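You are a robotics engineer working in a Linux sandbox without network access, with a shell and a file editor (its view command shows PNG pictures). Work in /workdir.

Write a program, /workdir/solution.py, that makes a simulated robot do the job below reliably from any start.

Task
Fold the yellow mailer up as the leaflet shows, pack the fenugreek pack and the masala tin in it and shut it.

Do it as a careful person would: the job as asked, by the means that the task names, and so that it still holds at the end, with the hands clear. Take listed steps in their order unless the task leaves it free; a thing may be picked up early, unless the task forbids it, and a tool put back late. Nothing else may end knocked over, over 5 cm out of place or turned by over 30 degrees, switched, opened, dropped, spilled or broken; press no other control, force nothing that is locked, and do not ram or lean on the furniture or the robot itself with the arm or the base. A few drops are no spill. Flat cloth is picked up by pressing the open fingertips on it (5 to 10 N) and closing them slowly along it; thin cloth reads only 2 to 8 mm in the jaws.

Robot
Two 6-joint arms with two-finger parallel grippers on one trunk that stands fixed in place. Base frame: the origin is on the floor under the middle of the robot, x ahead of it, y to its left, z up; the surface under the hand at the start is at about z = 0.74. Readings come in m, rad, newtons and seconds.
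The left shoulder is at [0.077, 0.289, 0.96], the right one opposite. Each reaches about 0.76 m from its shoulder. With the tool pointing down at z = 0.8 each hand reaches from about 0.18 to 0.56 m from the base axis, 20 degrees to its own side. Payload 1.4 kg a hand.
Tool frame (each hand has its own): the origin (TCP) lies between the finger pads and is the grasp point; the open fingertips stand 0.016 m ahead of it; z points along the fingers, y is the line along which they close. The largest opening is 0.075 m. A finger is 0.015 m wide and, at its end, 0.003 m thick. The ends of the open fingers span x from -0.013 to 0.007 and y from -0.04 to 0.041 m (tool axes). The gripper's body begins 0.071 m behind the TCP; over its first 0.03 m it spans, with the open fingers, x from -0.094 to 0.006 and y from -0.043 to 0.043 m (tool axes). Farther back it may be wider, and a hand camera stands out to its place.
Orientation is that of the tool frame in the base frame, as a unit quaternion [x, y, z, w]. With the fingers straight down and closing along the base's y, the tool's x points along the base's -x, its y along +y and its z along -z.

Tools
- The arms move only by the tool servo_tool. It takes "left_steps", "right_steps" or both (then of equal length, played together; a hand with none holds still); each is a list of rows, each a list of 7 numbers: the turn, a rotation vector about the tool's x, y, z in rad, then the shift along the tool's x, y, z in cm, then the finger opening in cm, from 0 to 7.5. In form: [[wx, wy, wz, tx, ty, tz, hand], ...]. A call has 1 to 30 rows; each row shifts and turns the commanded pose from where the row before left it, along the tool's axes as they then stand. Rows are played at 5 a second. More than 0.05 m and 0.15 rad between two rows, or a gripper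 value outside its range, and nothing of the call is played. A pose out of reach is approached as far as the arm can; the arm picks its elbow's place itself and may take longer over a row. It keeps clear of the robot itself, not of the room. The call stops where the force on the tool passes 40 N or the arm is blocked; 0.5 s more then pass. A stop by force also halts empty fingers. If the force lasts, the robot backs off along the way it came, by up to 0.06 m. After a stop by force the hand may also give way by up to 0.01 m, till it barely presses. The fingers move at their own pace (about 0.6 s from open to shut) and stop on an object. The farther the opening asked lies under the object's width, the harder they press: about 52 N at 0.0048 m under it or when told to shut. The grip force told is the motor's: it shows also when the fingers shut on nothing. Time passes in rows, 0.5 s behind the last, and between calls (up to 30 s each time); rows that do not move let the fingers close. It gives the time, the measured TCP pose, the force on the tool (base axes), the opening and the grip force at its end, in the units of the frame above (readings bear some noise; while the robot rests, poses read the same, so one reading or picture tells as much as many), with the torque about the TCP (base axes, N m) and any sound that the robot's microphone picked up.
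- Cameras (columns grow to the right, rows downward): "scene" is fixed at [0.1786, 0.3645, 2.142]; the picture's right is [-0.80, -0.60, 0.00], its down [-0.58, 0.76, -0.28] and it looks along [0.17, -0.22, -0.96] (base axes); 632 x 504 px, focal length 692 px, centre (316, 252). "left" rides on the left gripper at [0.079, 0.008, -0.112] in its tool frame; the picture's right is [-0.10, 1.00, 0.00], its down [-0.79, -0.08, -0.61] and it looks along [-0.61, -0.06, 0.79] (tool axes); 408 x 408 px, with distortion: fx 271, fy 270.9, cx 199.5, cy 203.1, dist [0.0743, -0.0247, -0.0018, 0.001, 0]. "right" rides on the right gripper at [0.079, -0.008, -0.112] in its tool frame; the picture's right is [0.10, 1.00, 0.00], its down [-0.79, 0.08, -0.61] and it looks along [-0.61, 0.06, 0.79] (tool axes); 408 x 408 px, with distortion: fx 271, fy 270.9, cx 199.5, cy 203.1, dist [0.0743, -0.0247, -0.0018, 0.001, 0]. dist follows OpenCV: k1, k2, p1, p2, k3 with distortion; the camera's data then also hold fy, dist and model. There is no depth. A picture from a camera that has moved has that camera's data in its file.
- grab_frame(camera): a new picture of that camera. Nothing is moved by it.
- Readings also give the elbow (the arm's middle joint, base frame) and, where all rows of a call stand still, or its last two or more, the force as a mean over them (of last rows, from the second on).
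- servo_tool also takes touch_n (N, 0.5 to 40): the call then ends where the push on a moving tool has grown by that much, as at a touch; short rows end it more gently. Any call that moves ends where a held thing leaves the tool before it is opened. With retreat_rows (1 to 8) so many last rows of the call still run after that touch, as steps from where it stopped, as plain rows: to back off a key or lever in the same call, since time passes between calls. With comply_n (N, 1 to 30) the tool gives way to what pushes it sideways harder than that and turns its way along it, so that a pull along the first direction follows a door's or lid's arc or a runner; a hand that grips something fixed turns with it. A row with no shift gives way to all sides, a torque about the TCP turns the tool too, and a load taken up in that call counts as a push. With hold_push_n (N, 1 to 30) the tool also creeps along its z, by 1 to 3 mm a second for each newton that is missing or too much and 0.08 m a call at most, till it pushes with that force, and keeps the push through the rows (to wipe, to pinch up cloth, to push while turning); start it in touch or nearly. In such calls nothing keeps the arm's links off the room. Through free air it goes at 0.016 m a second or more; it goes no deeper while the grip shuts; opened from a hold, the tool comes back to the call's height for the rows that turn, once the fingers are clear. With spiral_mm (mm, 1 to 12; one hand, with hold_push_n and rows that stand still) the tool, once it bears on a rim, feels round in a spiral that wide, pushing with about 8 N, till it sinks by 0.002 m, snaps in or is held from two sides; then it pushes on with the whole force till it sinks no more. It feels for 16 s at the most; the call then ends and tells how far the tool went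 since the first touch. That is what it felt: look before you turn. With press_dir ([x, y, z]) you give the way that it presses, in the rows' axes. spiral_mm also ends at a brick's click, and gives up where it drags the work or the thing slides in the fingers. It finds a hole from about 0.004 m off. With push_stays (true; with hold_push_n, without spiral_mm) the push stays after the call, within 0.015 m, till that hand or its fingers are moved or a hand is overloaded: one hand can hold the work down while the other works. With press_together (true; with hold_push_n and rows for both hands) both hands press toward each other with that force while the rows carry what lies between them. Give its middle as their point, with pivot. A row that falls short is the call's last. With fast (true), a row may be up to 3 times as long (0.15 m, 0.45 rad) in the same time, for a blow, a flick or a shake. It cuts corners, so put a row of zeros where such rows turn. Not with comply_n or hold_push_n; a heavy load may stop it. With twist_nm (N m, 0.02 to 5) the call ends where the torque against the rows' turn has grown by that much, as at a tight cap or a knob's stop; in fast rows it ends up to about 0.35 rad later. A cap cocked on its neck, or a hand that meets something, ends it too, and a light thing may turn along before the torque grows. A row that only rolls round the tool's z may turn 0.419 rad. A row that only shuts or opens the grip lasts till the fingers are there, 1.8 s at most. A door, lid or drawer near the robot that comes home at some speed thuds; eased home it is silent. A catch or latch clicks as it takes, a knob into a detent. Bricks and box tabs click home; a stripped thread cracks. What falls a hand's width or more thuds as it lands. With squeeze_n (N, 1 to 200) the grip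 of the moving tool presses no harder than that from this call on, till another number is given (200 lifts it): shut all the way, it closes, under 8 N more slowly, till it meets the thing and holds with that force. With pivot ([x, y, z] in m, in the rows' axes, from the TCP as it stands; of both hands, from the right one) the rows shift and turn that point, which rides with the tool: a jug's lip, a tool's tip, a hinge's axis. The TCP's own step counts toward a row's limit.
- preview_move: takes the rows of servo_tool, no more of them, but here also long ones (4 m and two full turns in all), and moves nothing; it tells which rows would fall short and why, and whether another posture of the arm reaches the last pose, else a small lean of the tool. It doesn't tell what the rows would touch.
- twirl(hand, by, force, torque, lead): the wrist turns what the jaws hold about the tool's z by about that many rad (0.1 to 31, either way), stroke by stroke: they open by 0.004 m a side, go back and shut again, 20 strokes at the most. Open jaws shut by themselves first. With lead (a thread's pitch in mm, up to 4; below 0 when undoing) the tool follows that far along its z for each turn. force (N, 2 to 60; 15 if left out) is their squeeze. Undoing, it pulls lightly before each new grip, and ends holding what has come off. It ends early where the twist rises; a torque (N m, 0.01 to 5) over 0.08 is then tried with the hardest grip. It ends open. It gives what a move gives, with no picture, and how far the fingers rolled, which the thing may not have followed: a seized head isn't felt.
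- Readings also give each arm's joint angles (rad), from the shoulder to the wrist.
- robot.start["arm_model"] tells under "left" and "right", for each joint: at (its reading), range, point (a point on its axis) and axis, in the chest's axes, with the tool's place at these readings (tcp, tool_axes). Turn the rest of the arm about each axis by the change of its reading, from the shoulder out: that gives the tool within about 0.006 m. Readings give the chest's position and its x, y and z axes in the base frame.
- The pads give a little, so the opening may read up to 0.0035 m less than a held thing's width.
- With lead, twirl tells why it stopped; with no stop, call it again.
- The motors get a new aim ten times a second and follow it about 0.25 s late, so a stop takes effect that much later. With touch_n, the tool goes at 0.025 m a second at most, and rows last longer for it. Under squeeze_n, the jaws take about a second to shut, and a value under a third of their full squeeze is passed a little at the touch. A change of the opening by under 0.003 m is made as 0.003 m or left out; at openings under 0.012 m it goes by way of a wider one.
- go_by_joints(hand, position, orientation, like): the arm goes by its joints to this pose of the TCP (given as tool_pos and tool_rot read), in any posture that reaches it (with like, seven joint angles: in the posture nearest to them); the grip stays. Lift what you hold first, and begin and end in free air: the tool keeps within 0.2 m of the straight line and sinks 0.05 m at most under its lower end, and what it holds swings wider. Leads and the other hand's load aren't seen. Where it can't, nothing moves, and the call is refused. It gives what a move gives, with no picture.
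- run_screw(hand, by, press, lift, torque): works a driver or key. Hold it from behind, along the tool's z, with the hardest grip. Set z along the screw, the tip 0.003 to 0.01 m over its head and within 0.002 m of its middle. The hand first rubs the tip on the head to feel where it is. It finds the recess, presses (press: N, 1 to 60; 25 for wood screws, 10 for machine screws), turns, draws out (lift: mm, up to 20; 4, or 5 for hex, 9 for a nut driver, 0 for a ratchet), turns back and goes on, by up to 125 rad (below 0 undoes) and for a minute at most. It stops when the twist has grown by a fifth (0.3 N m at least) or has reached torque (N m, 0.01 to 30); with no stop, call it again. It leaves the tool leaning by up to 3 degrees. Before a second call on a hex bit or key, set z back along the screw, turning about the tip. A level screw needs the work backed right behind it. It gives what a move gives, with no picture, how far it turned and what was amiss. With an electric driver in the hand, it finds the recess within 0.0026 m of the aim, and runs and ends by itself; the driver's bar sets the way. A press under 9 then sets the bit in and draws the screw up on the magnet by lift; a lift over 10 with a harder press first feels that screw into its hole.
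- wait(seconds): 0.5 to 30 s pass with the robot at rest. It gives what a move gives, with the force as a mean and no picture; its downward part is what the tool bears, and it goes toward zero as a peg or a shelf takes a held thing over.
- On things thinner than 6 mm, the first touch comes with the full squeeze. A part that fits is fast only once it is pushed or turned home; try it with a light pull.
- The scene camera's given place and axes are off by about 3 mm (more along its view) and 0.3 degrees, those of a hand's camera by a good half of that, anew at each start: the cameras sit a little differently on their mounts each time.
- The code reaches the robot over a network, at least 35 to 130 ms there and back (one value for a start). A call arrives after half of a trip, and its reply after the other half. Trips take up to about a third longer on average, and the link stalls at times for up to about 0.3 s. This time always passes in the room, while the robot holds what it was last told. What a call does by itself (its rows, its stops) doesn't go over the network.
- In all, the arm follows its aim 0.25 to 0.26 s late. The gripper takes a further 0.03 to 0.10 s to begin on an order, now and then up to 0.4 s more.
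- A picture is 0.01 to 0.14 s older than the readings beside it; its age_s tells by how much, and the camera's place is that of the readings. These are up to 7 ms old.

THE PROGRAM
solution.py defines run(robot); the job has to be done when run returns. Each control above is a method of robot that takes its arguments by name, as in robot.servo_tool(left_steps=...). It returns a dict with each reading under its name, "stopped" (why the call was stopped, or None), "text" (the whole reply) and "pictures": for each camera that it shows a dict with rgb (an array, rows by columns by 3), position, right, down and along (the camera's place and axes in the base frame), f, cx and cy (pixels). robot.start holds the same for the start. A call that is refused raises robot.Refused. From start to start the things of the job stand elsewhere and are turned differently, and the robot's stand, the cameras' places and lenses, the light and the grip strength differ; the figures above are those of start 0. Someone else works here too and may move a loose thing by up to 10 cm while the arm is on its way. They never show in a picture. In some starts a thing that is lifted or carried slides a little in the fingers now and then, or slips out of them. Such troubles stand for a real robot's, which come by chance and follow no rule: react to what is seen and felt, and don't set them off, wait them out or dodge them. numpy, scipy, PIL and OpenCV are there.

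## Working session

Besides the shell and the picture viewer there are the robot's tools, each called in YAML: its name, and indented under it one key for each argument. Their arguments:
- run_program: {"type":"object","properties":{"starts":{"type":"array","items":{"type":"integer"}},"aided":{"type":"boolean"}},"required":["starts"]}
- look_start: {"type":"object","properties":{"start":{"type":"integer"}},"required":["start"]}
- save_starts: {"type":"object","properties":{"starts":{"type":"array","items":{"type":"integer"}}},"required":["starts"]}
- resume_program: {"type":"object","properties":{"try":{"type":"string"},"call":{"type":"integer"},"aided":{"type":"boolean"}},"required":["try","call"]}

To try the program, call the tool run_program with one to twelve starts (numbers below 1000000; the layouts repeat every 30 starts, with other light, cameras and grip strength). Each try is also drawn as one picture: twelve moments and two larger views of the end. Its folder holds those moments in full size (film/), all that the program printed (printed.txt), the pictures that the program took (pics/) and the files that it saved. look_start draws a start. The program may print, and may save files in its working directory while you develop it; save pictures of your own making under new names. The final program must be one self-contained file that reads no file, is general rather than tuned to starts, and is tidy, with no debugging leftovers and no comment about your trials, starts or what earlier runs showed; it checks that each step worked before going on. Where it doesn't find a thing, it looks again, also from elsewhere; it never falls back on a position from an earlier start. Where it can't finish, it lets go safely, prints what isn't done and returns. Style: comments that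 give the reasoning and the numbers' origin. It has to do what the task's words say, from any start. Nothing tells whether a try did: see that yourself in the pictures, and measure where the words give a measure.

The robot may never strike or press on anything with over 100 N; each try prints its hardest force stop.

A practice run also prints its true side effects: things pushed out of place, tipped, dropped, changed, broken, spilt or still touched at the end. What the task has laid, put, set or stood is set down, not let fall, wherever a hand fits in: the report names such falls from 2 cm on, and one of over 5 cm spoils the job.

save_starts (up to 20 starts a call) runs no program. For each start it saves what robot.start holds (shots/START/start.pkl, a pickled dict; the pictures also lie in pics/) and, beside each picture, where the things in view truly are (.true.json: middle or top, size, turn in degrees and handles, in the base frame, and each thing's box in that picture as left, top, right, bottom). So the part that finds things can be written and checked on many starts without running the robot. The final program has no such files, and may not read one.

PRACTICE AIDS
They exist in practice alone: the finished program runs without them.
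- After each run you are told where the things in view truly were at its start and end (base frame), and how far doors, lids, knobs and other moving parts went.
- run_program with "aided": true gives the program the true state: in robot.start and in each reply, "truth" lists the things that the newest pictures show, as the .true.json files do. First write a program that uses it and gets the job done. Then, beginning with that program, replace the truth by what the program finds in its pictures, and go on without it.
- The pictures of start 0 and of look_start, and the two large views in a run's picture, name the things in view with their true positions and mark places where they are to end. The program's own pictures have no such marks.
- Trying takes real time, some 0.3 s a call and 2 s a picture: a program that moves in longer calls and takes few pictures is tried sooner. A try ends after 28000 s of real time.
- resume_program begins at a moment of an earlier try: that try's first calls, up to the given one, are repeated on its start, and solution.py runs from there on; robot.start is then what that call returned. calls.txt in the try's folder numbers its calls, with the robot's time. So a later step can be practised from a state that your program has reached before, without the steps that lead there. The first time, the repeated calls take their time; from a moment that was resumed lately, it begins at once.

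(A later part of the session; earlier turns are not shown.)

```bash
cd /workdir && cat src/c_motion.py
```

```text
# ---------------------------------------------------------------- moving the arms
FRICTION = np.array([7, 21, 16, 12, 15, 14]) / 1000
SWEEP = np.array([350, 350, 300, 200, 170, 90])
NO_FORCE = np.zeros(3)


def joint_distance(a, b):
    return np.linalg.norm((a - b) * SWEEP, axis=-1)


class Hand:
    """One arm.  goal: the joint angles it should rest at; aim: those it is told, which lie beyond the goal by the
    joints' friction and by the give that makes the wanted force."""

    def __init__(self, side, reading):
        self.side, self.opening = side, reading[side + '_gripper_width'] * 1000
        self.fault, self.doubt = np.zeros(9), np.diag(np.square([1.2, 1.2, 1.2, 2.5, 2.5, 2.5, 6, 6, 1.5]))
        self.twist, self.offset = np.eye(3), np.zeros(3)
        self.seat, self.seats, self.load = np.zeros(3), [], np.zeros((0, 3))
        self.read(reading)
        self.restart()

    def read(self, reading):
        self.q = joints_of(self.side, reading)
        self.width = reading[self.side + '_gripper_width'] * 1000
        self.force = np.array(reading[self.side + '_ft_force'])
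        self.read_pose = frame(Rotation.from_quat(reading[self.side + '_tool_rot']).as_matrix(),
                               np.array(reading[self.side + '_tool_pos']) * 1000)

    def restart(self):
        self.aim, self.goal, self.give = self.q, self.q, np.zeros(6)

    def placed(self, q):
        """Where the tool and the links truly are at these readings."""
        pose, points = forward(self.side, q + np.radians(self.fault[:6]))
        return frame(self.twist @ pose[..., :3, :3], pose[..., :3, 3] + self.fault[6:] + self.offset), points + self.fault[6:]

    def pose(self):
        return self.placed(self.q)[0]

    def roughly(self, pose):
        q = backward(self.side, shift(-self.fault[6:]) @ pose)[0] - np.radians(self.fault[:6])
        return q, np.minimum(q - LOW, HIGH - q).min(-1)

    def joints_for(self, pose):
        return self.roughly(frame(self.twist.T @ pose[:3, :3], pose[:3, 3] - self.offset))

    def effects(self):
        """How the tool turns (degrees) and shifts (mm) with each fault."""
        axes, anchors = hinges(self.side, self.q)
        return np.block([[axes.T, np.zeros((3, 3))], [np.radians(np.cross(axes, self.pose()[:3, 3] - anchors)).T, np.eye(3)]])

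    def spread(self):
        return self.effects() @ self.doubt @ self.effects().T + np.diag(np.square([0.5] * 3 + [2] * 3))

    def learn(self, error, left):
        """A picture has shown the tool off by this error, but for the covariance left.  What the faults can explain
        of it holds everywhere; the rest holds around here."""
        pose, spread = self.pose(), self.spread()
        gain = self.doubt @ self.effects().T @ np.linalg.inv(spread)
        self.fault = self.fault + gain @ error
        self.doubt = self.doubt - gain @ (spread - left) @ gain.T + np.diag(np.square([0.04] * 6 + [0.2] * 3))
        now = self.pose()
        self.twist = from_rotvec(np.radians(error[:3])) @ pose[:3, :3] @ now[:3, :3].T @ self.twist
        self.offset = self.offset + pose[:3, 3] + error[3:] - now[:3, 3]

    def track(self, stops, point, step, swing):
        """(joints, opening, give) row by row; the tool's point goes straight from stop to stop."""
        pose, opening, give, out = self.placed(self.goal)[0], self.opening, self.give, []
        for target, wanted, force in stops:
            wanted = opening if wanted is None else wanted
            a, b = moved(pose, point), moved(target, point)
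            rotvec = to_rotvec(pose[:3, :3].T @ target[:3, :3])
            low = moved(target, finger_points(wanted))[:, 2].min() < TABLE + 15
            count = int(np.ceil(max(np.linalg.norm(b - a) / step, np.linalg.norm(rotvec) / swing,
                                    low * (a - b)[2] / 8, 1)))
            for part in np.arange(1, count + 1) / count:
                q, margin = self.joints_for(frame(pose[:3, :3] @ from_rotvec(rotvec * part), a + (b - a) * part)
                                            @ shift(-np.asarray(point)))
                if margin < -0.02:
                    raise Trouble(f'the {self.side} arm does not reach there')
                share = min(1, 14 / (softness(self.side, q) * np.linalg.norm(force) + 1e-6))
                out.append((q, opening + (wanted - opening) * part,
                            give * (1 - part) + levers(self.side, q, point) @ force * share / STIFFNESS * part))
            pose, opening, give = target, wanted, out[-1][2]
        return out

    def rows(self, track):
        """A joint that moves is led by its friction; the lead builds up within the first few mrad."""
        rows = []
        for q, opening, give in track:
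            lead = self.aim - self.goal - self.give
            lead = np.clip(lead + 8 * (q + give - self.goal - self.give),
                           np.minimum(lead, -FRICTION), np.maximum(lead, FRICTION))
            self.goal, self.give, self.opening = q, give, opening
            rows += self.rows_to(q + give + lead)
        return rows

    def rows_to(self, aim):
        aim = np.clip(aim, LOW + 0.004, HIGH - 0.004)
        start, end = forward(self.side, self.aim)[0], forward(self.side, aim)[0]
        rotvec, way = to_rotvec(start[:3, :3].T @ end[:3, :3]), end[:3, 3] - start[:3, 3]
        count = int(np.ceil(max(np.linalg.norm(way) / 49, np.linalg.norm(rotvec) / 0.148, 1)))
        self.aim = aim
        return [[*map(float, rotvec / count), *map(float, way @ start[:3, :3] @ from_rotvec(rotvec * i / count) / count / 10),
                 float(np.clip(self.opening / 10, 0, 7.5))] for i in range(count)]


class Rig:
    """Both arms, and what is known of the things around them."""

    def __init__(self, robot):
        self.robot = robot
        self.hands = {side: Hand(side, robot.start) for side in SIDES}
        self.box, self.angles = np.eye(4), {}
        self.ground, self.eye, self.holds = None, None, {}
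        self.random = np.random.default_rng(0)

    def heard(self, reply):
        for hand in self.hands.values():
            hand.read(reply)

    def play(self, hand, rows, hold=2, **options):
        rows = rows + [[0.] * 6 + [float(np.clip(hand.opening / 10, 0, 7.5))]] * hold
        for i in range(0, len(rows), 30):
            reply = self.robot.servo_tool(**{hand.side + '_steps': rows[i:i + 30]}, **options)
            self.heard(reply)
            if reply['stopped'] or 'out of reach' in reply['text']:
                if not reply['stopped']:
                    self.start_afresh(hand)
                hand.restart()
                why = reply['stopped'] or 'out of reach'
                raise (Slip if 'left the tool' in why else Trouble)(f'the {hand.side} arm was stopped: {why}')

    def start_afresh(self, hand):
        """After a row has fallen short, only a move to a given pose tells where the arm is being sent."""
        try:
            self.heard(self.robot.go_by_joints(
                hand=hand.side, position=list(hand.read_pose[:3, 3] / 1000 + 0.004 * Z),
                orientation=list(Rotation.from_matrix(hand.read_pose[:3, :3]).as_quat())))
        except self.robot.Refused:
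            pass

    def move(self, hand, stops, point=TIP, step=30, swing=0.09, hold=2, **options):
        """stops: poses in the floor's frame, or (pose, opening), or (pose, opening, force in the floor's axes)."""
        stops = [(*stop, NO_FORCE)[:3] if isinstance(stop, tuple) else (stop, None, NO_FORCE) for stop in stops]
        stops = [(self.box @ pose, opening, self.box[:3, :3] @ force) for pose, opening, force in stops]
        self.play(hand, hand.rows(hand.track(stops, point, step, swing)), hold, **options)

    def wait(self, seconds):
        for part in np.diff(np.linspace(0, seconds, int(np.ceil(seconds / 30)) + 1)):
            self.heard(self.robot.wait(seconds=float(part)))

    def at(self, hand):
        return inverse(self.box) @ hand.pose()

    def settle(self, hand, within=1.5, point=TIP):
        """Take up what the joints lack of their goal; one that has to turn back first crosses its friction."""
        way = np.sign(hand.aim - hand.goal - hand.give)
        for _ in range(4):
            lack = hand.goal - hand.q
            if np.linalg.norm(lack @ levers(hand.side, hand.q, point)) * 1000 < within:
                return
            lack *= abs(lack) > 0.0012
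            back = (lack != 0) & (np.sign(lack) != way)
            way = np.where(lack != 0, np.sign(lack), way)
            self.play(hand, hand.rows_to(hand.aim + lack + back * way * FRICTION * 1.1), 1)

    def room(self, hand, q, things, opening):
        """Clearance (mm) of an arm in these postures from things, table, trunk and the other arm."""
        pose, points = hand.placed(q)
        local = moved(inverse(pose), things).astype(np.float32)
        hull = moved(pose, np.vstack([CORNERS, finger_points(opening), hand.load]))
        lowest = np.minimum(hull[..., 2] - TABLE, self.ground.above(hull)).min(-1)
        tree = cKDTree(things)
        links, load = tree.query(bones(points)[..., 6:, :])[0].min(-1), tree.query(moved(pose, hand.load))[0].min(-1, initial=99)
        return np.minimum.reduce([np.minimum(body_gap(local), finger_gap(local, opening)).min(-1), lowest, load - 5,
                                  links - LINK, trunk_gap(pose) + 5, np.minimum(q - LOW, HIGH - q).min(-1) * 300,
                                  arms_gap(hand.side, q, self.hands[other(hand.side)].q)])

    def route(self, hand, end, opening):
        """Straight legs in joint space to a posture.  They may lead through postures that back off from either end
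        and through others drawn at random.  The room asked for grows from what there is at the ends to 20 mm."""
        things = moved(self.box, cloud(self.angles))
        things = np.vstack([things[things[:, 2] > TABLE + 4], (0, 0, 0)])
        ends = np.array([hand.goal, end])
        least = np.array([self.room(hand, ends[i], things, w) for i, w in enumerate((hand.opening, opening))])

        def roomy(q, wanted):
            far = joint_distance(q[:, None], ends)
            asked = np.minimum(wanted, (np.minimum(least * wanted / 28, least - 2) + wanted / 200 * far).min(-1))
            widths = np.interp(far[:, 0] / (far.sum(1) + 1e-6), (0.3, 0.7), (hand.opening, opening))
            return np.array([self.room(hand, one, things, w) for one, w in zip(q, widths)]) >= asked

        def free(a, b, wanted):
            q = np.linspace(a, b, int(joint_distance(a, b) / 20) + 3)[1:-1]
            return all(roomy(q[i::4], wanted).all() for i in (2, 0, 1, 3) if len(q) > i)

        poses, nodes, known = forward(hand.side, ends)[0], ends, {}
        vias = backward(hand.side, np.concatenate([backed for far in (40, 80, 130) for backed in
                                                   (shift(far * Z) @ poses, poses @ shift(-far * Z))]))[0]
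        for spread, wanted in ((50, 20), (90, 20), (50, 20), (130, 12), (90, 12), (90, 7), (90, 7)):
            nodes = np.vstack([nodes, vias[roomy(vias, wanted)]])
            known = {leg: good for leg, good in known.items() if good}
            cost = joint_distance(nodes[:, None], nodes) + 60
            for _ in range(200):
                for (i, j), good in known.items():
                    cost[i, j] = cost[j, i] = cost[i, j] * good
                before = dijkstra(cost, indices=1, return_predecessors=True)[1]
                if before[0] < 0:
                    break
                way = [0]
                while way[-1] != 1:
                    way.append(before[way[-1]])
                for leg in zip(way, way[1:]):
                    if leg not in known:
                        known[leg] = free(*nodes[list(leg)], wanted)
                    if not known[leg]:
                        break
                else:
                    return nodes[way[1:]]
            a, b = nodes[self.random.integers(len(nodes), size=(2, 30))]
            vias = a + (b - a) * self.random.random((30, 1)) + self.random.normal(0, spread, (30, 6)) / SWEEP
        raise Trouble(f'no free way for the {hand.side} arm')

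    def travel(self, hand, pose, opening, pace=1.0, squeeze=200, tries=2):
        """Through free air to a pose in the base frame; the jaws change midway."""
        hand.twist, hand.offset = np.eye(3), np.zeros(3)
        end, margin = hand.joints_for(pose)
        if margin < 0:
            raise Trouble(f'the {hand.side} arm does not reach there')
        track, start = [], hand.goal
        for via in self.route(hand, end, opening):
            poses = forward(hand.side, np.linspace(start, via, 9))[0]
            count = max(np.linalg.norm(np.diff(poses[:, :3, 3], axis=0), axis=1).sum() / 42,
                        np.linalg.norm(np.diff(poses[:, :3, :3], axis=0), axis=(1, 2)).sum() / 0.18) / pace
            track += [*np.linspace(start, via, int(count) + 2)[1:], via]
            start = via
        widths = np.interp(np.linspace(0, 1, len(track)), (0.3, 0.7), (hand.opening, opening))
        try:
            self.play(hand, hand.rows([(q, w, np.zeros(6)) for q, w in zip(track, widths)]), 1, squeeze_n=squeeze)
        except Trouble as trouble:
            if not tries or 'out of reach' not in str(trouble):
                raise
            self.travel(hand, pose, opening, pace / 2, squeeze, tries - 1)
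```

```bash
cd /workdir && sed -n 1,260p src/e_job.py
```

```text
# ---------------------------------------------------------------- the job
FRONT, BACK = 'front wall', 'back wall'
WINGS = ('left wing', 'right wing')
SIDEWAYS = [(s * a, b) for s in (-1, 1) for a in (35, 45, 55, 65, 75) for b in (-20, -10, 0, 10, 20, 30)]
FLOOR_SPOTS = [(u, v, 0) for u in (-80, -40, 0, 40, 80) for v in (-30, 0, 25)]
WALL_SPOTS = [(u, v, 0) for u in (-158, 158) for v in (-25, 0, 20)]
PLACES = np.array([(x, y, yaw) for x in (*range(270, 320, 10), *range(320, 490, 20)) for y in range(-80, 410, 40) for yaw in range(-135, -50, 10)], float)
LID_SPOTS = [(side + ' wing', (s * 138, 200), (s * 130, 200)) for side, s in SIGN.items()] + [('flap', (u, 265)) for u in (-78, 78)]
HOME = np.array([400, 190, -113])


PERCHES = lattice((100, -520, 960), (460, 680, 1140), 60)


def aimed(eyes, target, roll):
    """Tool poses that put the camera at these places and the target into the free upper half of its picture."""
    along = unit(target - eyes)
    level = unit(np.cross(Z, along))
    axes = np.stack([np.cross(level, along), level, along], -1) @ spin(Z, np.radians(roll)) @ spin(Y, np.radians(17))
    return frame(axes, eyes) @ shift((-79, 0, 112))


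class Job(Sight):
    def perch(self, hand, boxes, far=400, watch=None, shun=None):
        """Send a hand to wait beside the box, with its camera on it, out of the scene camera's way and clear of the
        postures that the other arm is to take."""
        points = np.vstack([moved(box, cloud(self.angles)[::20]) for box in boxes])
        target, watch = moved(boxes[-1], (0, 45, 20)), points if watch is None else watch
        poses = np.vstack([aimed(PERCHES, target, roll) for roll in (-40, 0, 40, 140, 180, 220)])
        q, margin = hand.roughly(poses)
        good = (margin > 0.15) & (trunk_gap(poses) > 25)
        poses, q = poses[good], q[good]
        hull, links = moved(poses, HULL), bones(forward(hand.side, q)[1])
        near = cKDTree(points).query(hull[:, ::3])[0].min(-1)
        arm = np.concatenate([links[:, 3:], moved(poses, BLOCKS.mean(1)), poses[:, None, :3, 3]], 1) - self.eye
        aside = np.sqrt(np.maximum((arm ** 2).sum(-1)[..., None] - (arm @ unit(watch - self.eye).T) ** 2, 0)).min(1)
        sight = moved(poses, (79, 0, -112)) - target
        cost = 12 * (aside < 65).mean(1) + abs(np.linalg.norm(sight, axis=1) - far) / 80 + abs(unit(sight)[:, 2] - 0.62) * 4 \
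            + np.maximum(150 - near, 0) / 25 + joint_distance(q, hand.goal) / 600 \
            + np.maximum((poses[:, 1, 3] - target[1]) * SIGN[hand.side] + 100, 0) / 10 \
            + 99 * ((self.ground.above(hull).min(-1) < 30) | (hull[..., 2].min(-1) < TABLE + 60) | (links[..., 1].min(-1) < -560))
        best = np.argsort(cost)[:300]
        others = [self.hands[other(hand.side)].q, *([] if shun is None else shun)]
        gap = np.min([arms_gap(hand.side, q[best], one) for one in others], 0)
        best = best[(cost[best] + np.maximum(70 - gap, 0) / 5).argmin()]
        if joint_distance(q[best], hand.goal) > 30:
            self.travel(hand, poses[best], 75)

    def review(self):
        """Both hands aside, the one that lies on top first, and a look with all three cameras."""
        for hand in sorted(self.hands.values(), key=lambda hand: -hand.pose()[2, 3]):
            self.perch(hand, [self.box])
        self.survey()

    def get_bearings(self):
        """Find the blank and what stands around it, with both arms far out of the picture."""
        self.eye = camera_pose(self.robot.start['pictures']['scene'])[:3, 3]
        for wide in (False, True):
            if wide:
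                for hand in sorted(self.hands.values(), key=lambda hand: -abs(hand.pose()[1, 3])):
                    self.perch(hand, [self.box], 560, flat(lattice((230, -420), (700, 520), 60)) + TABLE * Z)
            view = self.view('scene')
            self.box = lying(*find_blank(view)[1])
            self.ground = Ground(view, self.box, [find_item(view, name)[1] for name in ITEMS])
        self.review()

    def plan(self, work, hold=None, drags=2):
        """Choose hand and ways.  Where the box lies badly for all of them, it is first drawn to a better place."""
        for attempt in range(drags + 1):
            best = choose(self.hands, self.box, self.ground, work, hold)
            if attempt == drags or (best and best[0] > work.merit.max() + (hold.merit.max() - 1.3 if hold else 0) + 0.5):
                break
            haul = self.better_place(work, hold, best[0] + 0.45 if best else -9)
            if haul is None:
                break
            self.drag(*haul)
        if best is None:
            raise Trouble('no way to get at it')
        note('plan %.2f %s room %.0f' % (best[0], best[1], work.room[best[2]]), hold and self.tell(hold.poses[best[3], 0]), self.tell(work.poses[best[2], 1]))
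        _, side, i, j = best
        idle, q = self.hands[other(side)], self.hands[side].roughly(self.box @ work.poses[i])[0]
        if not hold and arms_gap(side, q, idle.q).min() < 50:
            self.perch(idle, [self.box], shun=q)
        return self.hands[side], i, j

    def better_place(self, work, hold, least):
        """(goal, hand, poses) of a haul to where the ways score better, or towards there; or None."""
        standing, start = self.angle(FRONT) >= 36, place_of(self.box)
        held = {**self.angles, FRONT: max(self.angle(FRONT), 80)}
        ways = pinch_ways(FRONT, [self.angles, held], held) if standing else \
            hold_ways([self.angles] * 2, [(0, 0, 0), (-50, 0, 0.2), (50, 0, 0.2)])
        here = {side: ways.ranked(hand, self.box, self.ground, 0.08, 999) for side, hand in self.hands.items()}
        # A fingertip pressed on the floor cannot turn the blank.
        places = PLACES if standing else np.unique(PLACES * (1, 1, 0) + start * Z, axis=0)
        places = places[self.ground.bears(lying(*places.T), self.angles)]
        toll = sum(np.linalg.norm((places - to) * (1, 1, 3), axis=1) for to in (start, HOME)) / 500
        hope = [max(work.hope(hand, lying(*place), self.ground) for hand in self.hands.values()) for place in places] - toll
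        best, worth = None, -9
        for i in np.argsort(-hope)[:20]:
            found = choose(self.hands, lying(*places[i]), self.ground, work, hold, 0.13)
            for share in (1, 0.7, 0.4) if found and found[0] > least else ():
                goal, value = start + (places[i] - start) * share, found[0] - toll[i] - 3 * (1 - share)
                if value > worth and abs(goal - start).max() > 8 and (carrier := self.carrier(ways, here, goal)):
                    best, worth = (goal, *carrier), value
        return best

    def carrier(self, ways, here, goal):
        """The best (hand, poses) that can draw the box from where it lies to a goal, or None."""
        found, heading = [], unit(moved(inverse(self.box), lying(*goal)[:3, 3]))
        for side, hand in self.hands.items() if self.ground.bears(lying(*goal), self.angles) else ():
            there = {i: (score, q) for score, i, q in ways.ranked(hand, lying(*goal), self.ground, 0.08, 999)}
            # A pressed finger that points the way it goes digs in.
            found += [(score + there[i][0] - ways.press / 4 * max(ways.poses[i, 0, :3, 2] @ heading, 0), side, i)
                      for score, i, q in here[side] if i in there and abs(q - there[i][1]).max() < 2]
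        return found and (self.hands[max(found)[1]], ways.poses[max(found)[2]])

    def drag(self, goal, hand, poses):
        """Draw the box over the table: by a wall that stands up, else by a fingertip pressed on its floor."""
        note('drag', place_of(self.box), goal)
        ends, pinned = np.array([self.box, lying(*goal)]), len(poses) == 1
        self.perch(self.hands[other(hand.side)], ends, shun=hand.roughly(ends @ poses[-1])[0])
        self.brace(hand, poses, 12 if pinned else 0)
        steps = [inverse(self.box) @ lying(*p) for p in np.linspace(place_of(self.box), goal, 4)]
        force = 7 * unit(steps[-1][:3, 3]) - 12 * Z if pinned else NO_FORCE
        self.move(hand, [(step @ poses[-1], 0, force) for step in steps], step=16, swing=0.06)
        self.box = lying(*goal)
        self.unbrace(hand)
        self.review()

    def pinch(self, hand, near, held, force=NO_FORCE):
        self.move(hand, [near], step=15, hold=1)
        self.move(hand, [(near, 16), (held, 0, force)], step=5, hold=4, squeeze_n=40)
        if hand.width < 1:
            raise Trouble('the jaws shut on nothing')

    def let_go(self, hand, pose):
        self.move(hand, [(pose, 40)] * 4 + [pose @ shift(-45 * Z)], hold=0)

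    def brace(self, hand, poses, press=None):
        """Take hold of the box: one pose pins it to the table, several grip its front wall."""
        self.holds[hand.side] = poses
        if len(poses) == 1:
            self.travel(hand, self.box @ shift(25 * Z) @ poses[0], 0)
            self.move(hand, [shift(8 * Z) @ poses[0], poses[0]], hold=1)
            self.move(hand, [(poses[0], None, -part * (press or 16) * Z) for part in (0.3, 0.6, 1)])
        else:
            self.travel(hand, self.box @ poses[0], 44)
            self.look(hand)
            self.pinch(hand, poses[1], poses[2], -(10 if press is None else press) * Z)

    def unbrace(self, hand):
        poses, pose = self.holds.pop(hand.side), self.at(hand)
        if len(poses) == 1:
            self.move(hand, [(pose, None, -8 * Z), pose, shift(20 * Z) @ pose], hold=0)
        else:
            self.let_go(hand, poses[2])

    def engage(self, hand, bite, tilt, press):
        """Press the open fingertips down and shut the jaws slowly.  Tells whether they hold the card by two edges."""
        down = bite.pose(tilt)
        self.move(hand, [down, (down, None, -3 * Z)], hold=1)
        self.move(hand, [(down, None, -press * part * Z) for part in (0.5, 1)], hold=1)
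        widths = np.arange(bite.span - 8, max(hand.width - 2, bite.span), 3)[::-1]
        self.move(hand, [(down, width, -press * Z) for width in widths], hold=2, squeeze_n=28)
        return hand.width > bite.span - 3.5

    def bite(self, name, places, touching):
        tilts = {tilt: bite_ways(name, self.angles, places, touching, tilt) for tilt in (62, 52, 42)}
        self.plan(tilts[42])
        most = next((tilt for tilt in (62, 52) if (choose(self.hands, self.box, self.ground, tilts[tilt]) or [-9])[0] > 0.9), 42)
        hand, i, _ = self.plan(tilts[most], drags=0)
        bite = tilts[most].details[i]
        self.travel(hand, self.box @ bite.pose(bite.first, 28), 75)
        for more, press in ((-0.5, 18), (1.5, 22), (-2, 18), (0.5, 24)):
            self.look(hand)
            self.move(hand, [(bite.pose(bite.first + more, 9), 75)], step=20)
            self.settle(hand)
            try:
                held = self.engage(hand, bite, bite.first + more, press)
            except Trouble as trouble:
                note(trouble)
                held = self.engage(hand, bite, bite.first + more, 13)
            note(' engaged', more, '%.1f of %.1f' % (hand.width, bite.span))
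            if held:
                with suppress(Slip):
                    self.move(hand, [(bite.pose(tilt), None, -15 * Z) for tilt in np.linspace(bite.first, most, 7)[1:]], swing=0.045, hold=0, squeeze_n=28)
                note(' levered', most, '%.1f' % hand.width)
                if hand.width > bite.span - 5:
                    break
            # The inner finger may stick in the cut: the outer one, now on top of the card, levers it out.
            self.move(hand, [(bite.pose(0), bite.span - 10, -6 * Z), (bite.pose(-9, 4), None, -10 * Z), bite.pose(-9, 8), (bite.pose(0, 28), 75)], hold=0)
        else:
            raise Trouble('the jaws got no hold')
        self.wait(5)
        back = bite.pose(most - 24)
        self.move(hand, [(back, None, -6 * Z)], swing=0.07, hold=0, squeeze_n=28)
        self.move(hand, [back, (back, hand.width + 4)], hold=2)
        self.move(hand, [back @ shift(-14 * Z), (bite.pose(most - 30, 45), 75)], hold=0)
        self.review()

    def fold(self, name, changes, entry, also, holds, dwell, back, press=0):
        """Pinch a panel and carry it through these changes of the creases, then part of the way back."""
        path = [dict(self.angles)] + [{**self.angles, **change} for change in changes]
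        entry = {**self.angles, **entry}
        work = pinch_ways(name, path, entry, also)
        hold = holds and holds(path)
        hand, i, j = self.plan(work, hold)
        helper = self.hands[other(hand.side)]
        if hold:
            self.brace(helper, hold.poses[j])
        self.travel(hand, self.box @ work.poses[i, 0], 44)
        self.look(hand)
        self.pinch(hand, *work.poses[i, 1:3], -press * Z)
        parts = np.linspace(0, 1, 13)
        arc = [folded(between([entry] + path[1:], part))[INDEX[name]] @ work.details[i] for part in parts]
        self.move(hand, [(pose, 0, -press * Z) for pose in arc[1:]], step=14)
        self.wait(dwell)
        arc = [pose for pose, part in zip(arc, parts) if part >= back][::-1]
        self.move(hand, [(pose, 0, -press / 2 * Z) for pose in arc])
        self.let_go(hand, arc[-1])
        if hold:
            self.unbrace(helper)
        self.review()

    def shove(self, hand, work, i, path, dwell, spring):
        """Push the card along a path, let the crease set, and follow it back as far as it springs."""
        self.travel(hand, self.box @ work.poses[i, 0], 0)
        self.look(hand)
        self.move(hand, [work.poses[i, 1]], step=15, hold=0)
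        span = max(goal - path[0].get(name, 0) for name, goal in path[-1].items())
        parts = np.linspace(0, 1, int(span / 8) + 2)
        arc = [pushing(path, *work.details[i], part) for part in parts]
        self.move(hand, arc, step=14)
        self.wait(dwell)
        back = [pose for pose, part in zip(arc, parts) if (1 - part) * span < spring + 15][::-1]
        self.move(hand, back + [back[-1] @ shift(-45 * Z)], hold=0)

    def push(self, changes, spots, holds, dwell, touching=(), spring=65, sways=((0, 0),), leans=LEANS):
        path = [dict(self.angles)] + [{**self.angles, **change} for change in changes]
        work, hold = push_ways(path, spots, touching, sways, leans), holds(path)
        hand, i, j = self.plan(work, hold)
        holder = self.hands[other(hand.side)]
        self.brace(holder, hold.poses[j])
        self.shove(hand, work, i, path, dwell, spring)
        self.unbrace(holder)
        self.review()

    def ear(self, side, wall):
        s, name, up = SIGN[side], f'{side} {wall.split()[0]} ear', self.angles[wall]
        start = self.angles.get(name, 0)
        changes = [{name: start + (142 - start) * part, wall: up + give} for part, give in ((.25, 4), (.5, 1), (.75, -4), (1, -8))]
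        if wall == FRONT:
            spots, sways = [(name, (s * 143, -84), (s * 138, -84))], [(0, 0), (-25 * s, 0)]
        else:
            spots, sways = [(name, (s * 147, 98), (s * 143, 98))], [(-30 * s, -25), (-50 * s, -20)]
        self.push(changes, spots, pins(FLOOR_SPOTS + [(-s * 125, v, 0.5) for v in (-20, 10)]), 8, (), 60, sways)

    def beside(self, hand, ways):
        """The best way for a hand while the other one stays where it is."""
        for _, i, q in ways.ranked(hand, self.box, self.ground, 0.08):
```

```bash
cd /workdir && sed -n 260,480p src/e_job.py; cat dev/d_aid.py dev/z_run.py dev/x_main.py mk.sh v.sh
```

```text
        for _, i, q in ways.ranked(hand, self.box, self.ground, 0.08):
            if arms_gap(hand.side, q, self.hands[other(hand.side)].q).min() > 15:
                return i
        raise Trouble('no way past the other arm')

    def raise_side(self, side):
        """The box is lifted by its front wall, so that a fingertip gets under the flat side wall and can push it up."""
        work = roll_ways(side, {**self.angles, FRONT: 87}, 4)
        hold = grip_ways([self.angles] + [stage[0] for stage in work.stages[2:]])
        hand, i, j = self.plan(work, hold)
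        holder, roll, grip = self.hands[other(hand.side)], work.details[i], hold.poses[j, 2]
        self.brace(holder, hold.poses[j])
        self.angles[FRONT] = 87
        self.travel(hand, self.box @ work.poses[i, 0], 0)
        self.look(hand)
        if roll.flat:
            self.move(holder, [shift(34 * Z) @ grip], step=8, hold=0)
            self.move(hand, [work.poses[i, 0] @ shift(35 * Z)], step=15, hold=1)
            self.settle(hand)
            self.move(hand, [work.poses[i, 1]], step=10)
            self.move(holder, [grip, (grip, None, -10 * Z)], step=6, hold=0)
        self.move(hand, [roll.at(step)[:2] for step in np.linspace(0, 3, 13)], step=14)
        self.wait(4)
        back = [roll.at(step)[0] for step in np.linspace(3, 1, 5)]
        self.move(hand, back + [back[-1] @ shift(-45 * Z)], hold=0)
        self.unbrace(holder)
        self.review()

    def roll(self, side):
        work = roll_ways(side, {**self.angles, FRONT: 87, BACK: 84}, len(Roll.KEYS))
        hold = grip_ways([self.angles] + [stage[0] for stage in work.stages[2:]])
        hand, i, j = self.plan(work, hold)
        holder, roll = self.hands[other(hand.side)], work.details[i]
        self.brace(holder, hold.poses[j])
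        self.angles[FRONT] = 87
        if self.angle(BACK) < 82:
            path = [dict(self.angles), {**self.angles, BACK: 104}]
            nudges = push_ways(path, LID_SPOTS, (BACK, 'lid'), leans=SIDEWAYS)
            self.shove(hand, nudges, self.beside(hand, nudges), path, 5, 20)
            self.angles[BACK] = 84
        self.travel(hand, self.box @ work.poses[i, 0], 0)
        self.look(hand)
        last = len(roll.keys) - 1
        self.move(hand, [roll.at(step)[:2] for step in np.arange(0, 3.1, 0.25)], step=12, hold=0, squeeze_n=200)
        for key in range(3, last):
            with suppress(Slip):
                self.move(hand, [roll.at(key + part)[:2] for part in (0.25, 0.5, 0.75, 1)], step=12, hold=1, squeeze_n=30)
        end = roll.at(last)[0]
        with suppress(Slip):
            self.move(hand, [(end, 0)], hold=6, squeeze_n=30)
            self.move(hand, [(end, 0, -12 * Z)], hold=3, squeeze_n=45)
        self.move(hand, [(end, hand.width + 20)] * 4 + [end @ shift(-75 * Z)], hold=0, squeeze_n=200)
        self.unbrace(holder)
        self.review()

    def picks(self, hand, item, size):
        """For each grip, the tool pose with the least roll that takes the item where it lies, or None."""
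        found, card = [], moved(self.box, cloud(self.angles))
        for lean, flip in GRIPS:
            poses = np.array([item @ side_grip(size, lean, roll, flip) for roll in (0, 5, -5, 10, -10)])
            stops = np.stack([poses, shift(60 * Z) @ poses], 1)
            good = (hand.roughly(stops)[1].min(1) > 0.12) & (trunk_gap(stops).min(1) > 15) \
                & (self.ground.above(moved(poses, CORNERS)).min(1) > 0) & (body_gap(moved(inverse(poses), card)).min(1) > 12)
            found.append(poses[good.argmax()] if good.any() else None)
        return found

    def pack(self, name, rest):
        size = ITEMS[name][0]
        work, item = place_ways(self.angles, size, rest), self.find(name)
        work.barred = {side: np.array([pose is None for pose in self.picks(hand, item, size)])[work.details]
                       for side, hand in self.hands.items()}
        hand, i, _ = self.plan(work)
        for _ in range(4):
            pose = self.picks(hand, item, size)[work.details[i]]
            if pose is None:
                raise Trouble(f'the {name} is out of reach')
            self.travel(hand, shift(60 * Z) @ pose, 75)
            item, before = self.find(name, hand, item), item
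            if np.linalg.norm(item[:3, 3] - before[:3, 3]) < 25:
                break
        pose = inverse(self.box) @ item @ inverse(before) @ pose
        self.move(hand, [shift(25 * Z) @ pose], step=20)
        self.settle(hand)
        self.move(hand, [pose], step=10)
        self.move(hand, [(pose, size[1] - 10)], hold=6, squeeze_n=9)
        note(' holds %.1f' % hand.width)
        hand.load = moved(inverse(side_grip(size, GRIPS[work.details[i]][0], 0, GRIPS[work.details[i]][1])),
                          lattice((-size[0] / 2, -size[1] / 2, 0), (size[0] / 2, size[1] / 2, size[2]), 20))
        try:
            self.move(hand, [shift(60 * Z) @ pose], step=15, squeeze_n=9)
            if abs(hand.width - size[1]) > 6:
                raise Trouble(f'the {name} is not in the jaws')
            self.travel(hand, self.box @ work.poses[i, 0], size[1] - 10, 0.6, 9)
            self.look(hand)
            self.move(hand, [work.poses[i, 0]], squeeze_n=9)
            self.settle(hand)
            down = work.poses[i, 2]
            self.move(hand, [shift(8 * Z) @ down], step=12, hold=1, squeeze_n=9)
            self.move(hand, [down, (down, None, -3 * Z)], step=4, squeeze_n=9)
        finally:
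            hand.load = hand.load[:0]
        self.move(hand, [(down, size[1] + 8)] * 3 + [work.poses[i, 0]], hold=0, squeeze_n=200)
        self.review()

    def angle(self, *names):
        return sum(self.angles.get(name, 0) for name in names)

    def work_off(self, *steps):
        """Steps are (what, due, act, tries).  The first that is due is done, till the pictures show none due.  One that
        has just failed waits for the others, which may get the box into a better place."""
        tried, failed = dict.fromkeys([step[0] for step in steps], 0), set()
        while due := [step for step in steps if step[1]()]:
            left = [step for step in due if tried[step[0]] < step[3]]
            if not left:
                raise Trouble(due[0][0])
            what, _, act, _ = min(left, key=lambda step: step[0] in failed)
            note('--', what, tried[what])
            tried[what] += 1
            try:
                self.attempt(what, act, tried[what] - 1)
                failed.clear()
            except Trouble as trouble:
                note('TROUBLE', trouble)
                failed.add(what)
                self.back_off()

    def attempt(self, what, act, count):
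        act(count)

    def back_off(self):
        """Both hands let go and draw back along their fingers."""
        for hand in sorted(self.hands.values(), key=lambda hand: hand.side in self.holds):
            if np.linalg.norm(self.at(hand)[:2, 3]) < 290:
                pose, opening = self.at(hand), 0 if hand.width < 1 else min(75, hand.width + 20)
                with suppress(Trouble):
                    self.move(hand, [pose] * 2 + [(pose, opening)] * 3 + [pose @ shift(-45 * Z)], hold=0, squeeze_n=200)
        self.holds.clear()
        self.review()

    def lift_lid(self, to, bend, holds, dwell):
        """The lid's own crease gives elastically under the push, by bend in the end."""
        self.push([{BACK: (self.angle(BACK) + to) / 2, 'lid': 0.7 * bend}, {BACK: to, 'lid': bend}], LID_SPOTS, pins(holds), dwell,
                  (BACK, 'lid'), 0.45 * to, [(0, 0), (0, -20), (0, -40)], SIDEWAYS)

    def raise_walls(self):
        angle = self.angle
        self.work_off(
            ('back wall not lifted', lambda: angle(BACK) < 15,
             lambda _: self.bite(BACK, (-118, 118), (BACK, 'lid', 'left back ear', 'right back ear', *WINGS)), 8),
            ('lid not lifted', lambda: 15 <= angle(BACK) < 38, lambda _: self.lift_lid(102, 8, FLOOR_SPOTS, 1), 3))
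        self.work_off(
            ('front wall not lifted', lambda: angle(FRONT) < 36, lambda _: self.bite(
                FRONT, (-118, 118) if angle(FRONT) < 14 else (-60, -35, 35, 60), (FRONT, 'left front ear', 'right front ear')), 10),
            ('front wall not up', lambda: 36 <= angle(FRONT) < 76, lambda attempt: self.fold(
                FRONT, [{FRONT: 140 + 2 * attempt}], {FRONT: max(80, angle(FRONT))}, (), None, 15, 0.1, 8), 3))
        self.work_off(('back wall not up', lambda: angle(BACK) < 81, lambda attempt: self.lift_lid(145 + 2 * attempt, 17, WALL_SPOTS, 20), 3))

    def fold_ears(self):
        def fold_in(side, wall):
            name = f'{side} {wall.split()[0]} ear'
            return f'{name} not in', lambda: self.angle(name) < 70, lambda _: self.ear(side, wall), 4

        self.work_off(*(fold_in(side, wall) for side in SIDES for wall in (FRONT, BACK)))

    def lock_sides(self):
        def lift(side):
            return f'{side} wall not lifted', lambda: self.angle(side + ' outer wall') < 25, lambda _: self.raise_side(side), 3

        def lock(side):
            return f'{side} wall not locked', lambda: self.angle(side + ' wall top', side + ' inner wall') < 165, lambda _: self.roll(side), 2

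        self.work_off(lift(RIGHT), lift(LEFT))
        self.work_off(lock(RIGHT), lock(LEFT))

    def fill(self):
        self.work_off((PACK + ' not packed', lambda: not self.packed(PACK), lambda _: self.pack(PACK, HALF), 3))
        self.work_off((TIN + ' not packed', lambda: not self.packed(TIN), lambda _: self.pack(TIN, HALF + 18), 3))

    def wing(self, side, to):
        s, name, lid = SIGN[side], side + ' wing', self.angle('lid')
        start = self.angle(name)
        changes = [{name: start + (to - start) * part, 'lid': lid + give} for part, give in ((.25, 8), (.5, 3), (.75, -4), (1, -9))]
        self.push(changes, [(name, (s * 130, 182), (s * 128, 182))], grip_ways, 12, (), 60, [(-30 * s, -25), (-50 * s, -20), (-45 * s, -45)])

    def tuck(self, to):
        start = self.angle('flap')
        changes = [{'flap': start + (to - start) * part, 'lid': give} for part, give in ((1 / 3, 8), (2 / 3, 0), (1, -15))]
        self.push(changes, [('flap', (u, 284)) for u in (-40, 0, 40)], grip_ways, 12, (), 60, [(0, -25), (0, -45)])

    def fold_flaps(self):
        angle = self.angle

        def fold_in(side):
            return f'{side} wing not folded', lambda: angle(side + ' wing') < 84, lambda attempt: self.wing(side, 152 + 5 * attempt), 2

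        self.work_off(fold_in(RIGHT), fold_in(LEFT))
        self.work_off(('flap not bent', lambda: angle('flap') < 42, lambda _: self.fold('flap', [{'flap': 96}], {}, (), grip_ways, 8, 0.55), 2))
        self.work_off(('flap not folded', lambda: angle('flap') < 90, lambda attempt: self.tuck(158 + 5 * attempt), 2))

    def shut(self):
        path = [dict(self.angles), {**self.angles, BACK: 90, 'lid': 90}]
        work = push_ways(path, [('lid', (0, 226))], ('flap',), [(0, 0), (0, -20)])
        hand, i, _ = self.plan(work)
        self.travel(hand, self.box @ work.poses[i, 0], 0)
        self.look(hand)
        self.move(hand, [work.poses[i, 1]], step=15, hold=0)
        for part in np.linspace(0, 0.9, 10):
            self.move(hand, [pushing(path, *work.details[i], part + more) for more in (0.05, 0.1)], step=10, hold=1)
        end = pushing(path, *work.details[i], 1)
        self.move(hand, [(end, 0, -12 * Z)], hold=4)
        self.wait(5)
        self.move(hand, [end, shift(60 * Z) @ end], step=10)
        self.review()
# ---- development stand-in for the sight layer: box pose and angles from the truth
import sys,os,glob,pickle; sys.path.insert(0,'/workdir')
sys.path.insert(0,'/workdir/dev')
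import card as _card, vis0 as _vis
np.set_printoptions(precision=1,suppress=True,linewidth=170)
_out=open('out.txt','w'); LOG=[]
def note(*a): print(*[x for x in a if x is not None],file=_out,flush=True)
def _short(n): return ''.join(w[0] for w in n.split()).upper()
def _old(n): return {'flap':'TF','floor':'B'}.get(n,_short(n.replace('wing','lid wing')))
class Spy:
    def __init__(s,robot): s.r=robot; s.start=robot.start; s.Refused=robot.Refused; s.n=0; s.ang={}; s.things={}; s.box=None; s.tilt=None; s.take(robot.start); s.last=robot.start
    def take(s,r):
        for t in r.get('truth',[]):
            k=t['name'].replace('yellow mailer ','').replace('lid wing','wing').replace('tuck ',''); s.things[k]=t
            if 'now' in t: s.ang[k]=t['now']
            if k=='yellow mailer': s.box=lying(t['centre'][0]*1000,t['centre'][1]*1000,t['yaw']); s.tilt=t.get('tilt'); s.z=t['centre'][2]*1000
    def __getattr__(s,k):
        def call(**kw):
            r=getattr(s.r,k)(**kw); s.n+=1; s.take(r)
            if k=='grab_frame': LOG.append((s.n,kw['camera'],{a:b for a,b in s.last.items() if a!='pictures'},r,dict(s.ang),s.box))
            else:
                s.last=r; extra=[l for l in r['text'].split('\n') if not l.startswith(('t:','left_','right_','left joints','right joints','chest','stops so'))]
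                if extra or r['stopped']: note(s.n,'!!',extra)
            return r
        return call
def dryview(st):
    pic=dict(st['pictures']['scene']); v=View(pic,[Hand(h,st) for h in SIDES]); box=lying(*find_blank(v)[1])
    m=cv2.dilate((v.seen<.5).astype(np.uint8),disc(6))>0; ring=v.pixels(moved(box,np.array([(-200,180,0),(200,180,0),(-160,290,0),(160,290,0),(-210,110,0),(210,110,0.)])))
    pic['rgb']=pic['rgb'].copy(); pic['rgb'][m&(v.yellow<.4)]=np.median(sample(pic['rgb'],ring[None])[0],0)
    v=View(pic,[]); v.yellow=View(st['pictures']['scene'],[]).yellow; return v
class Sight(Rig):
    loud=True; said={}
    def keep(s):
        os.makedirs('st',exist_ok=True); d={k:v for k,v in s.__dict__.items() if k not in('robot','hands','ground')}
        if getattr(s,'dry',0): return
        if s.ground is not None and not os.path.exists('ground.pkl'+str(id(s.ground))): open('ground.pkl'+str(id(s.ground)),'w'); pickle.dump(s.ground.__dict__,open('st/ground.pkl','wb'))
        pickle.dump((d,{h:v.__dict__ for h,v in s.hands.items()},(s.robot.ang,s.robot.things)),open('st/%d.pkl'%s.robot.n,'wb'))
    def load(s,run,call,start='*'):
        d,hs,(a,t)=pickle.load(open(glob.glob('/workdir/runs/%03d_start%s'%(run,start))[0]+'/st/%d.pkl'%call,'rb')); s.__dict__.update(d)
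        s.ground=Ground.__new__(Ground); s.ground.__dict__.update(pickle.load(open(glob.glob('/workdir/runs/%03d_start%s'%(run,start))[0]+'/st/ground.pkl','rb')))
        for h in hs: s.hands[h].__dict__.update(hs[h])
        s.robot.ang=dict(a); s.robot.things=t; s.robot.n=call; s.robot.box=s.box; s.robot.take(s.robot.start); s.said={}
    def tell(s,P): z=-P[:3,2]; return '[%.0f %.0f %.0f h%.0f l%.0f,%.0f]'%(*moved(P,TIP),np.degrees(np.arctan2(P[1,0],P[0,0])),np.degrees(np.arcsin(z[0])),np.degrees(np.arcsin(z[1])))
    def news(s):
        r=s.robot; o=[]; d=place_of(inverse(s.box)@r.box)
        if abs(d).max()>1.6: o.append('B(%.0f %.0f %.0f)'%tuple(d))
        if getattr(r,'tilt',None): o.append('tilt%s'%r.tilt)
        ch={k:v for k,v in r.ang.items() if abs(v-s.said.get(k,0))>1.5}; s.said={**s.said,**ch}
        return ' '.join(o+['%s=%.0f'%(_old(k),v) for k,v in ch.items()])
    fine=0; snap=()
    def move(s,hand,stops,*a,**k):
        if s.fine and len(stops)>4 and not getattr(s,'dry',0):
            for i in range(0,len(stops),s.fine):
                s.move(hand,stops[i:i+s.fine],*a,**{**k,'hold':0})
                for c in s.snap: s.robot.grab_frame(camera=hand.side if c=='w' else c)
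            return
        try: super().move(hand,stops,*a,**k)
        finally:
            s.keep(); n=s.news()
            if (s.loud and not getattr(s,'dry',0)) or ('=' in n and not getattr(s,'quiet',0)): note(s.robot.n,hand.side[0],'%.0f %.0f %.0f'%tuple(moved(s.at(hand),TIP)),'F %.0f %.0f %.0f'%tuple(hand.force@s.box[:3,:3]),'w%.0f'%hand.width,n)
    def travel(s,hand,*a,**k): n=s.robot.n; super().travel(hand,*a,**k); s.keep()
    def route(s,hand,end,opening):
        try: return super().route(hand,end,opening)
        except Trouble:
            th=moved(s.box,cloud(s.angles)); th=th[th[:,2]>TABLE+4]
            for q,w in((hand.goal,hand.opening),(end,opening)):
                P,pt=hand.placed(q); loc=moved(inverse(P),th)
                note(' route',s.tell(inverse(s.box)@P),'room %.0f body %.0f finger %.0f links %.0f trunk %.0f joint %.0f arms %.0f'%(s.room(hand,q,th,w),body_gap(loc).min(),finger_gap(loc,w).min(),cKDTree(th).query(bones(pt)[6:])[0].min()-40,trunk_gap(P)+15,np.minimum(q-LOW,HIGH-q).min()*300,arms_gap(hand.side,q,s.hands[other(hand.side)].q)))
            raise
    def wait(s,t):
        super().wait(t); s.keep(); n=s.news()
        if '=' in n: note(s.robot.n,'wait',n)
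    def view(s,camera):
        pic=s.robot.grab_frame(camera=camera)['pictures'][camera]
        if pic is None: return dryview(s.robot.start) if camera=='scene' else None
        LOG[-1]+=({h:dict(v.__dict__) for h,v in s.hands.items()},s.box,dict(s.angles))
        return View(pic,s.hands.values(),s.hands.get(camera))
    def survey(s):
        s.view('scene')
        if getattr(s,'dry',0): s.robot.box=s.box; s.robot.ang.update(s.angles)
        n=s.news(); s.box=s.robot.box; s.angles={k:v for k,v in s.robot.ang.items()}
        for h in s.hands.values(): s.look(h,True)
        s.keep(); note(s.robot.n,'== t=%.0f'%s.robot.last['t'],place_of(s.box),n)
    def truly(s,name):
        t=s.robot.things[name]; return shift(np.array(t['centre'])*1000-9*Z)@turn(Z,t['yaw'])
    def find(s,name,hand=None,near=None):
        v=s.view(hand.side if hand else 'scene'); T=s.truly(name)
        if hand and v is not None:
            sc,p=find_item(v,name); M=shift((p[0],p[1],T[2,3]))@turn(Z,p[2]); d=place_of(inverse(T)@M); note(' item seen %.2f'%sc,d)
            if np.hypot(*d[:2])<30: return M@turn(Z,180*(abs(d[2])>90))
        return T
    def packed(s,name):
        if getattr(s,'dry',0): return name in s.angles
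        p=moved(inverse(s.box),s.truly(name)[:3,3]); return abs(p[0])<90 and abs(p[1])<60
    def look(s,hand,far=False):
        v=s.view(hand.side)
        if v is None: return
        s.box=s.robot.box; first=not hand.seats
        if hand.width>60:
            e=seat_of(v)
            if e is not None: hand.seats.append(e); hand.seat=np.median(hand.seats,axis=0); v=View(v.picture,s.hands.values(),hand)
        f=Fit([v],place_of(s.box),s.robot.ang,[.5,.5,.4]+[.5]*len(NAMES))
        try: f.refine((40,30)*first+(24,16,10,6,4,3,2,2))
        except Trouble: note('look: nothing'); return
        e=f.error(0); C=np.linalg.inv(f.sureness)[e,e]
        if f.met.mean()>.4: hand.learn(f.x[e],C); s.keep()
        if first or f.met.mean()<.5 or abs(f.x[e][3:]).max()>6: note(s.robot.n,'look',hand.side[0],f.x[e],'%.2f of %d'%(f.met.mean(),len(f.met)),hand.seat if first else None)
    def play(s,hand,rows,*a,**k):
        super().play(hand,rows,*a,**k)
        if getattr(s,'hist',None) is not None: s.hist.append(((hand.goal-hand.q)@levers(hand.side,hand.q,TIP)@s.box[:3,:3]*1000).round().astype(int).tolist())
    def settle(s,hand,*a,**k):
        s.hist=[((hand.goal-hand.q)@levers(hand.side,hand.q,TIP)@s.box[:3,:3]*1000).round().astype(int).tolist()]; super().settle(hand,*a,**k)
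        if len(s.hist)>2: note(s.robot.n,'settle',str(s.hist).replace(' ',''))
        s.hist=None
def which(g):
    from util import load
    p=[t for t in g.robot.start['truth'] if t['name']=='yellow mailer'][0]['centre'] if g.robot.start['truth'] else None
    return int(sys.argv[1]) if p is None else min(range(30),key=lambda s:min([np.linalg.norm(np.subtract(t['centre'],p)) for t in __import__('json').load(open(glob.glob('/workdir/shots/%d/pics/*scene.true.json'%s)[0]))['things'] if t['name']=='yellow mailer']+[9]))
def run(robot):
    g=Job(Spy(robot))
    try: main(g)
    except Trouble as e: note('TROUBLE',e); g.keep()
    finally: pickle.dump((robot.start,LOG),open('log.pkl','wb'))
DRY={'back wall not lifted':{BACK:20},'front wall not lifted':{FRONT:42},'front wall not up':{FRONT:84},'lid not lifted':{BACK:46},
 'back wall not up':{BACK:85,'lid':8},'left front ear not in':{'left front ear':78,FRONT:70},'right front ear not in':{'right front ear':78},
 'left back ear not in':{'left back ear':84,BACK:70},'right back ear not in':{'right back ear':84,BACK:65},
 'right wall not lifted':{'right outer wall':50,FRONT:83},'left wall not lifted':{'left outer wall':50},
 'right wall not locked':{'right outer wall':90,'right wall top':90,'right inner wall':90,'right front ear':90,'right back ear':90},
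 'left wall not locked':{'left outer wall':90,'left wall top':90,'left inner wall':90,'left front ear':90,'left back ear':90},
 PACK+' not packed':{PACK:1},TIN+' not packed':{TIN:1},'flap not bent':{'flap':53},'left wing not folded':{'left wing':88},'right wing not folded':{'right wing':88},'flap not folded':{'flap':95}}
def attempt(g,what,act,i):
    g.loud='locked' in what and i==0 and 'right' in what
    act(i)
    if getattr(g,'dry',0): g.angles.update(DRY[what]); g.robot.ang.update(g.angles)
Job.attempt=attempt
def main(g):
    g.loud=False
    g.get_bearings()
    if getattr(g,'dry',0): g.box=lying(*find_blank(View(g.robot.start['pictures']['scene'],[Hand(h,g.robot.start) for h in SIDES]))[1])
    g.raise_walls(); g.fold_ears(); g.lock_sides(); g.fill(); g.fold_flaps(); note('-- shut 0'); g.loud=True; g.shut()
cd /workdir; cat src/a_*.py src/b_*.py src/c_*.py src/d_*.py dev/d_aid.py src/e_*.py dev/z_run.py dev/x.py > solution.py; python3 dev/dry.py "$@" 2>&1 | grep -v '^ *[~^]' | tail -n ${N:-14}
# v.sh run pattern starts... : condensed logs
r=$1; shift; for s in "$@"; do echo "#### $s"; grep -vE "settle|look|^plan|item seen" runs/${r}_start$s/out.txt | sed -E "s/\(the readings are.*//; s/; the commanded pose.*//; s/stopped in row [0-9]+ \((left|right) hand\): //; s/the force on the tool passed its limit at/LIMIT/" | grep -vE "${G:-^zzz}" | cut -c1-${W:-130} | head -${H:-60}; done
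```

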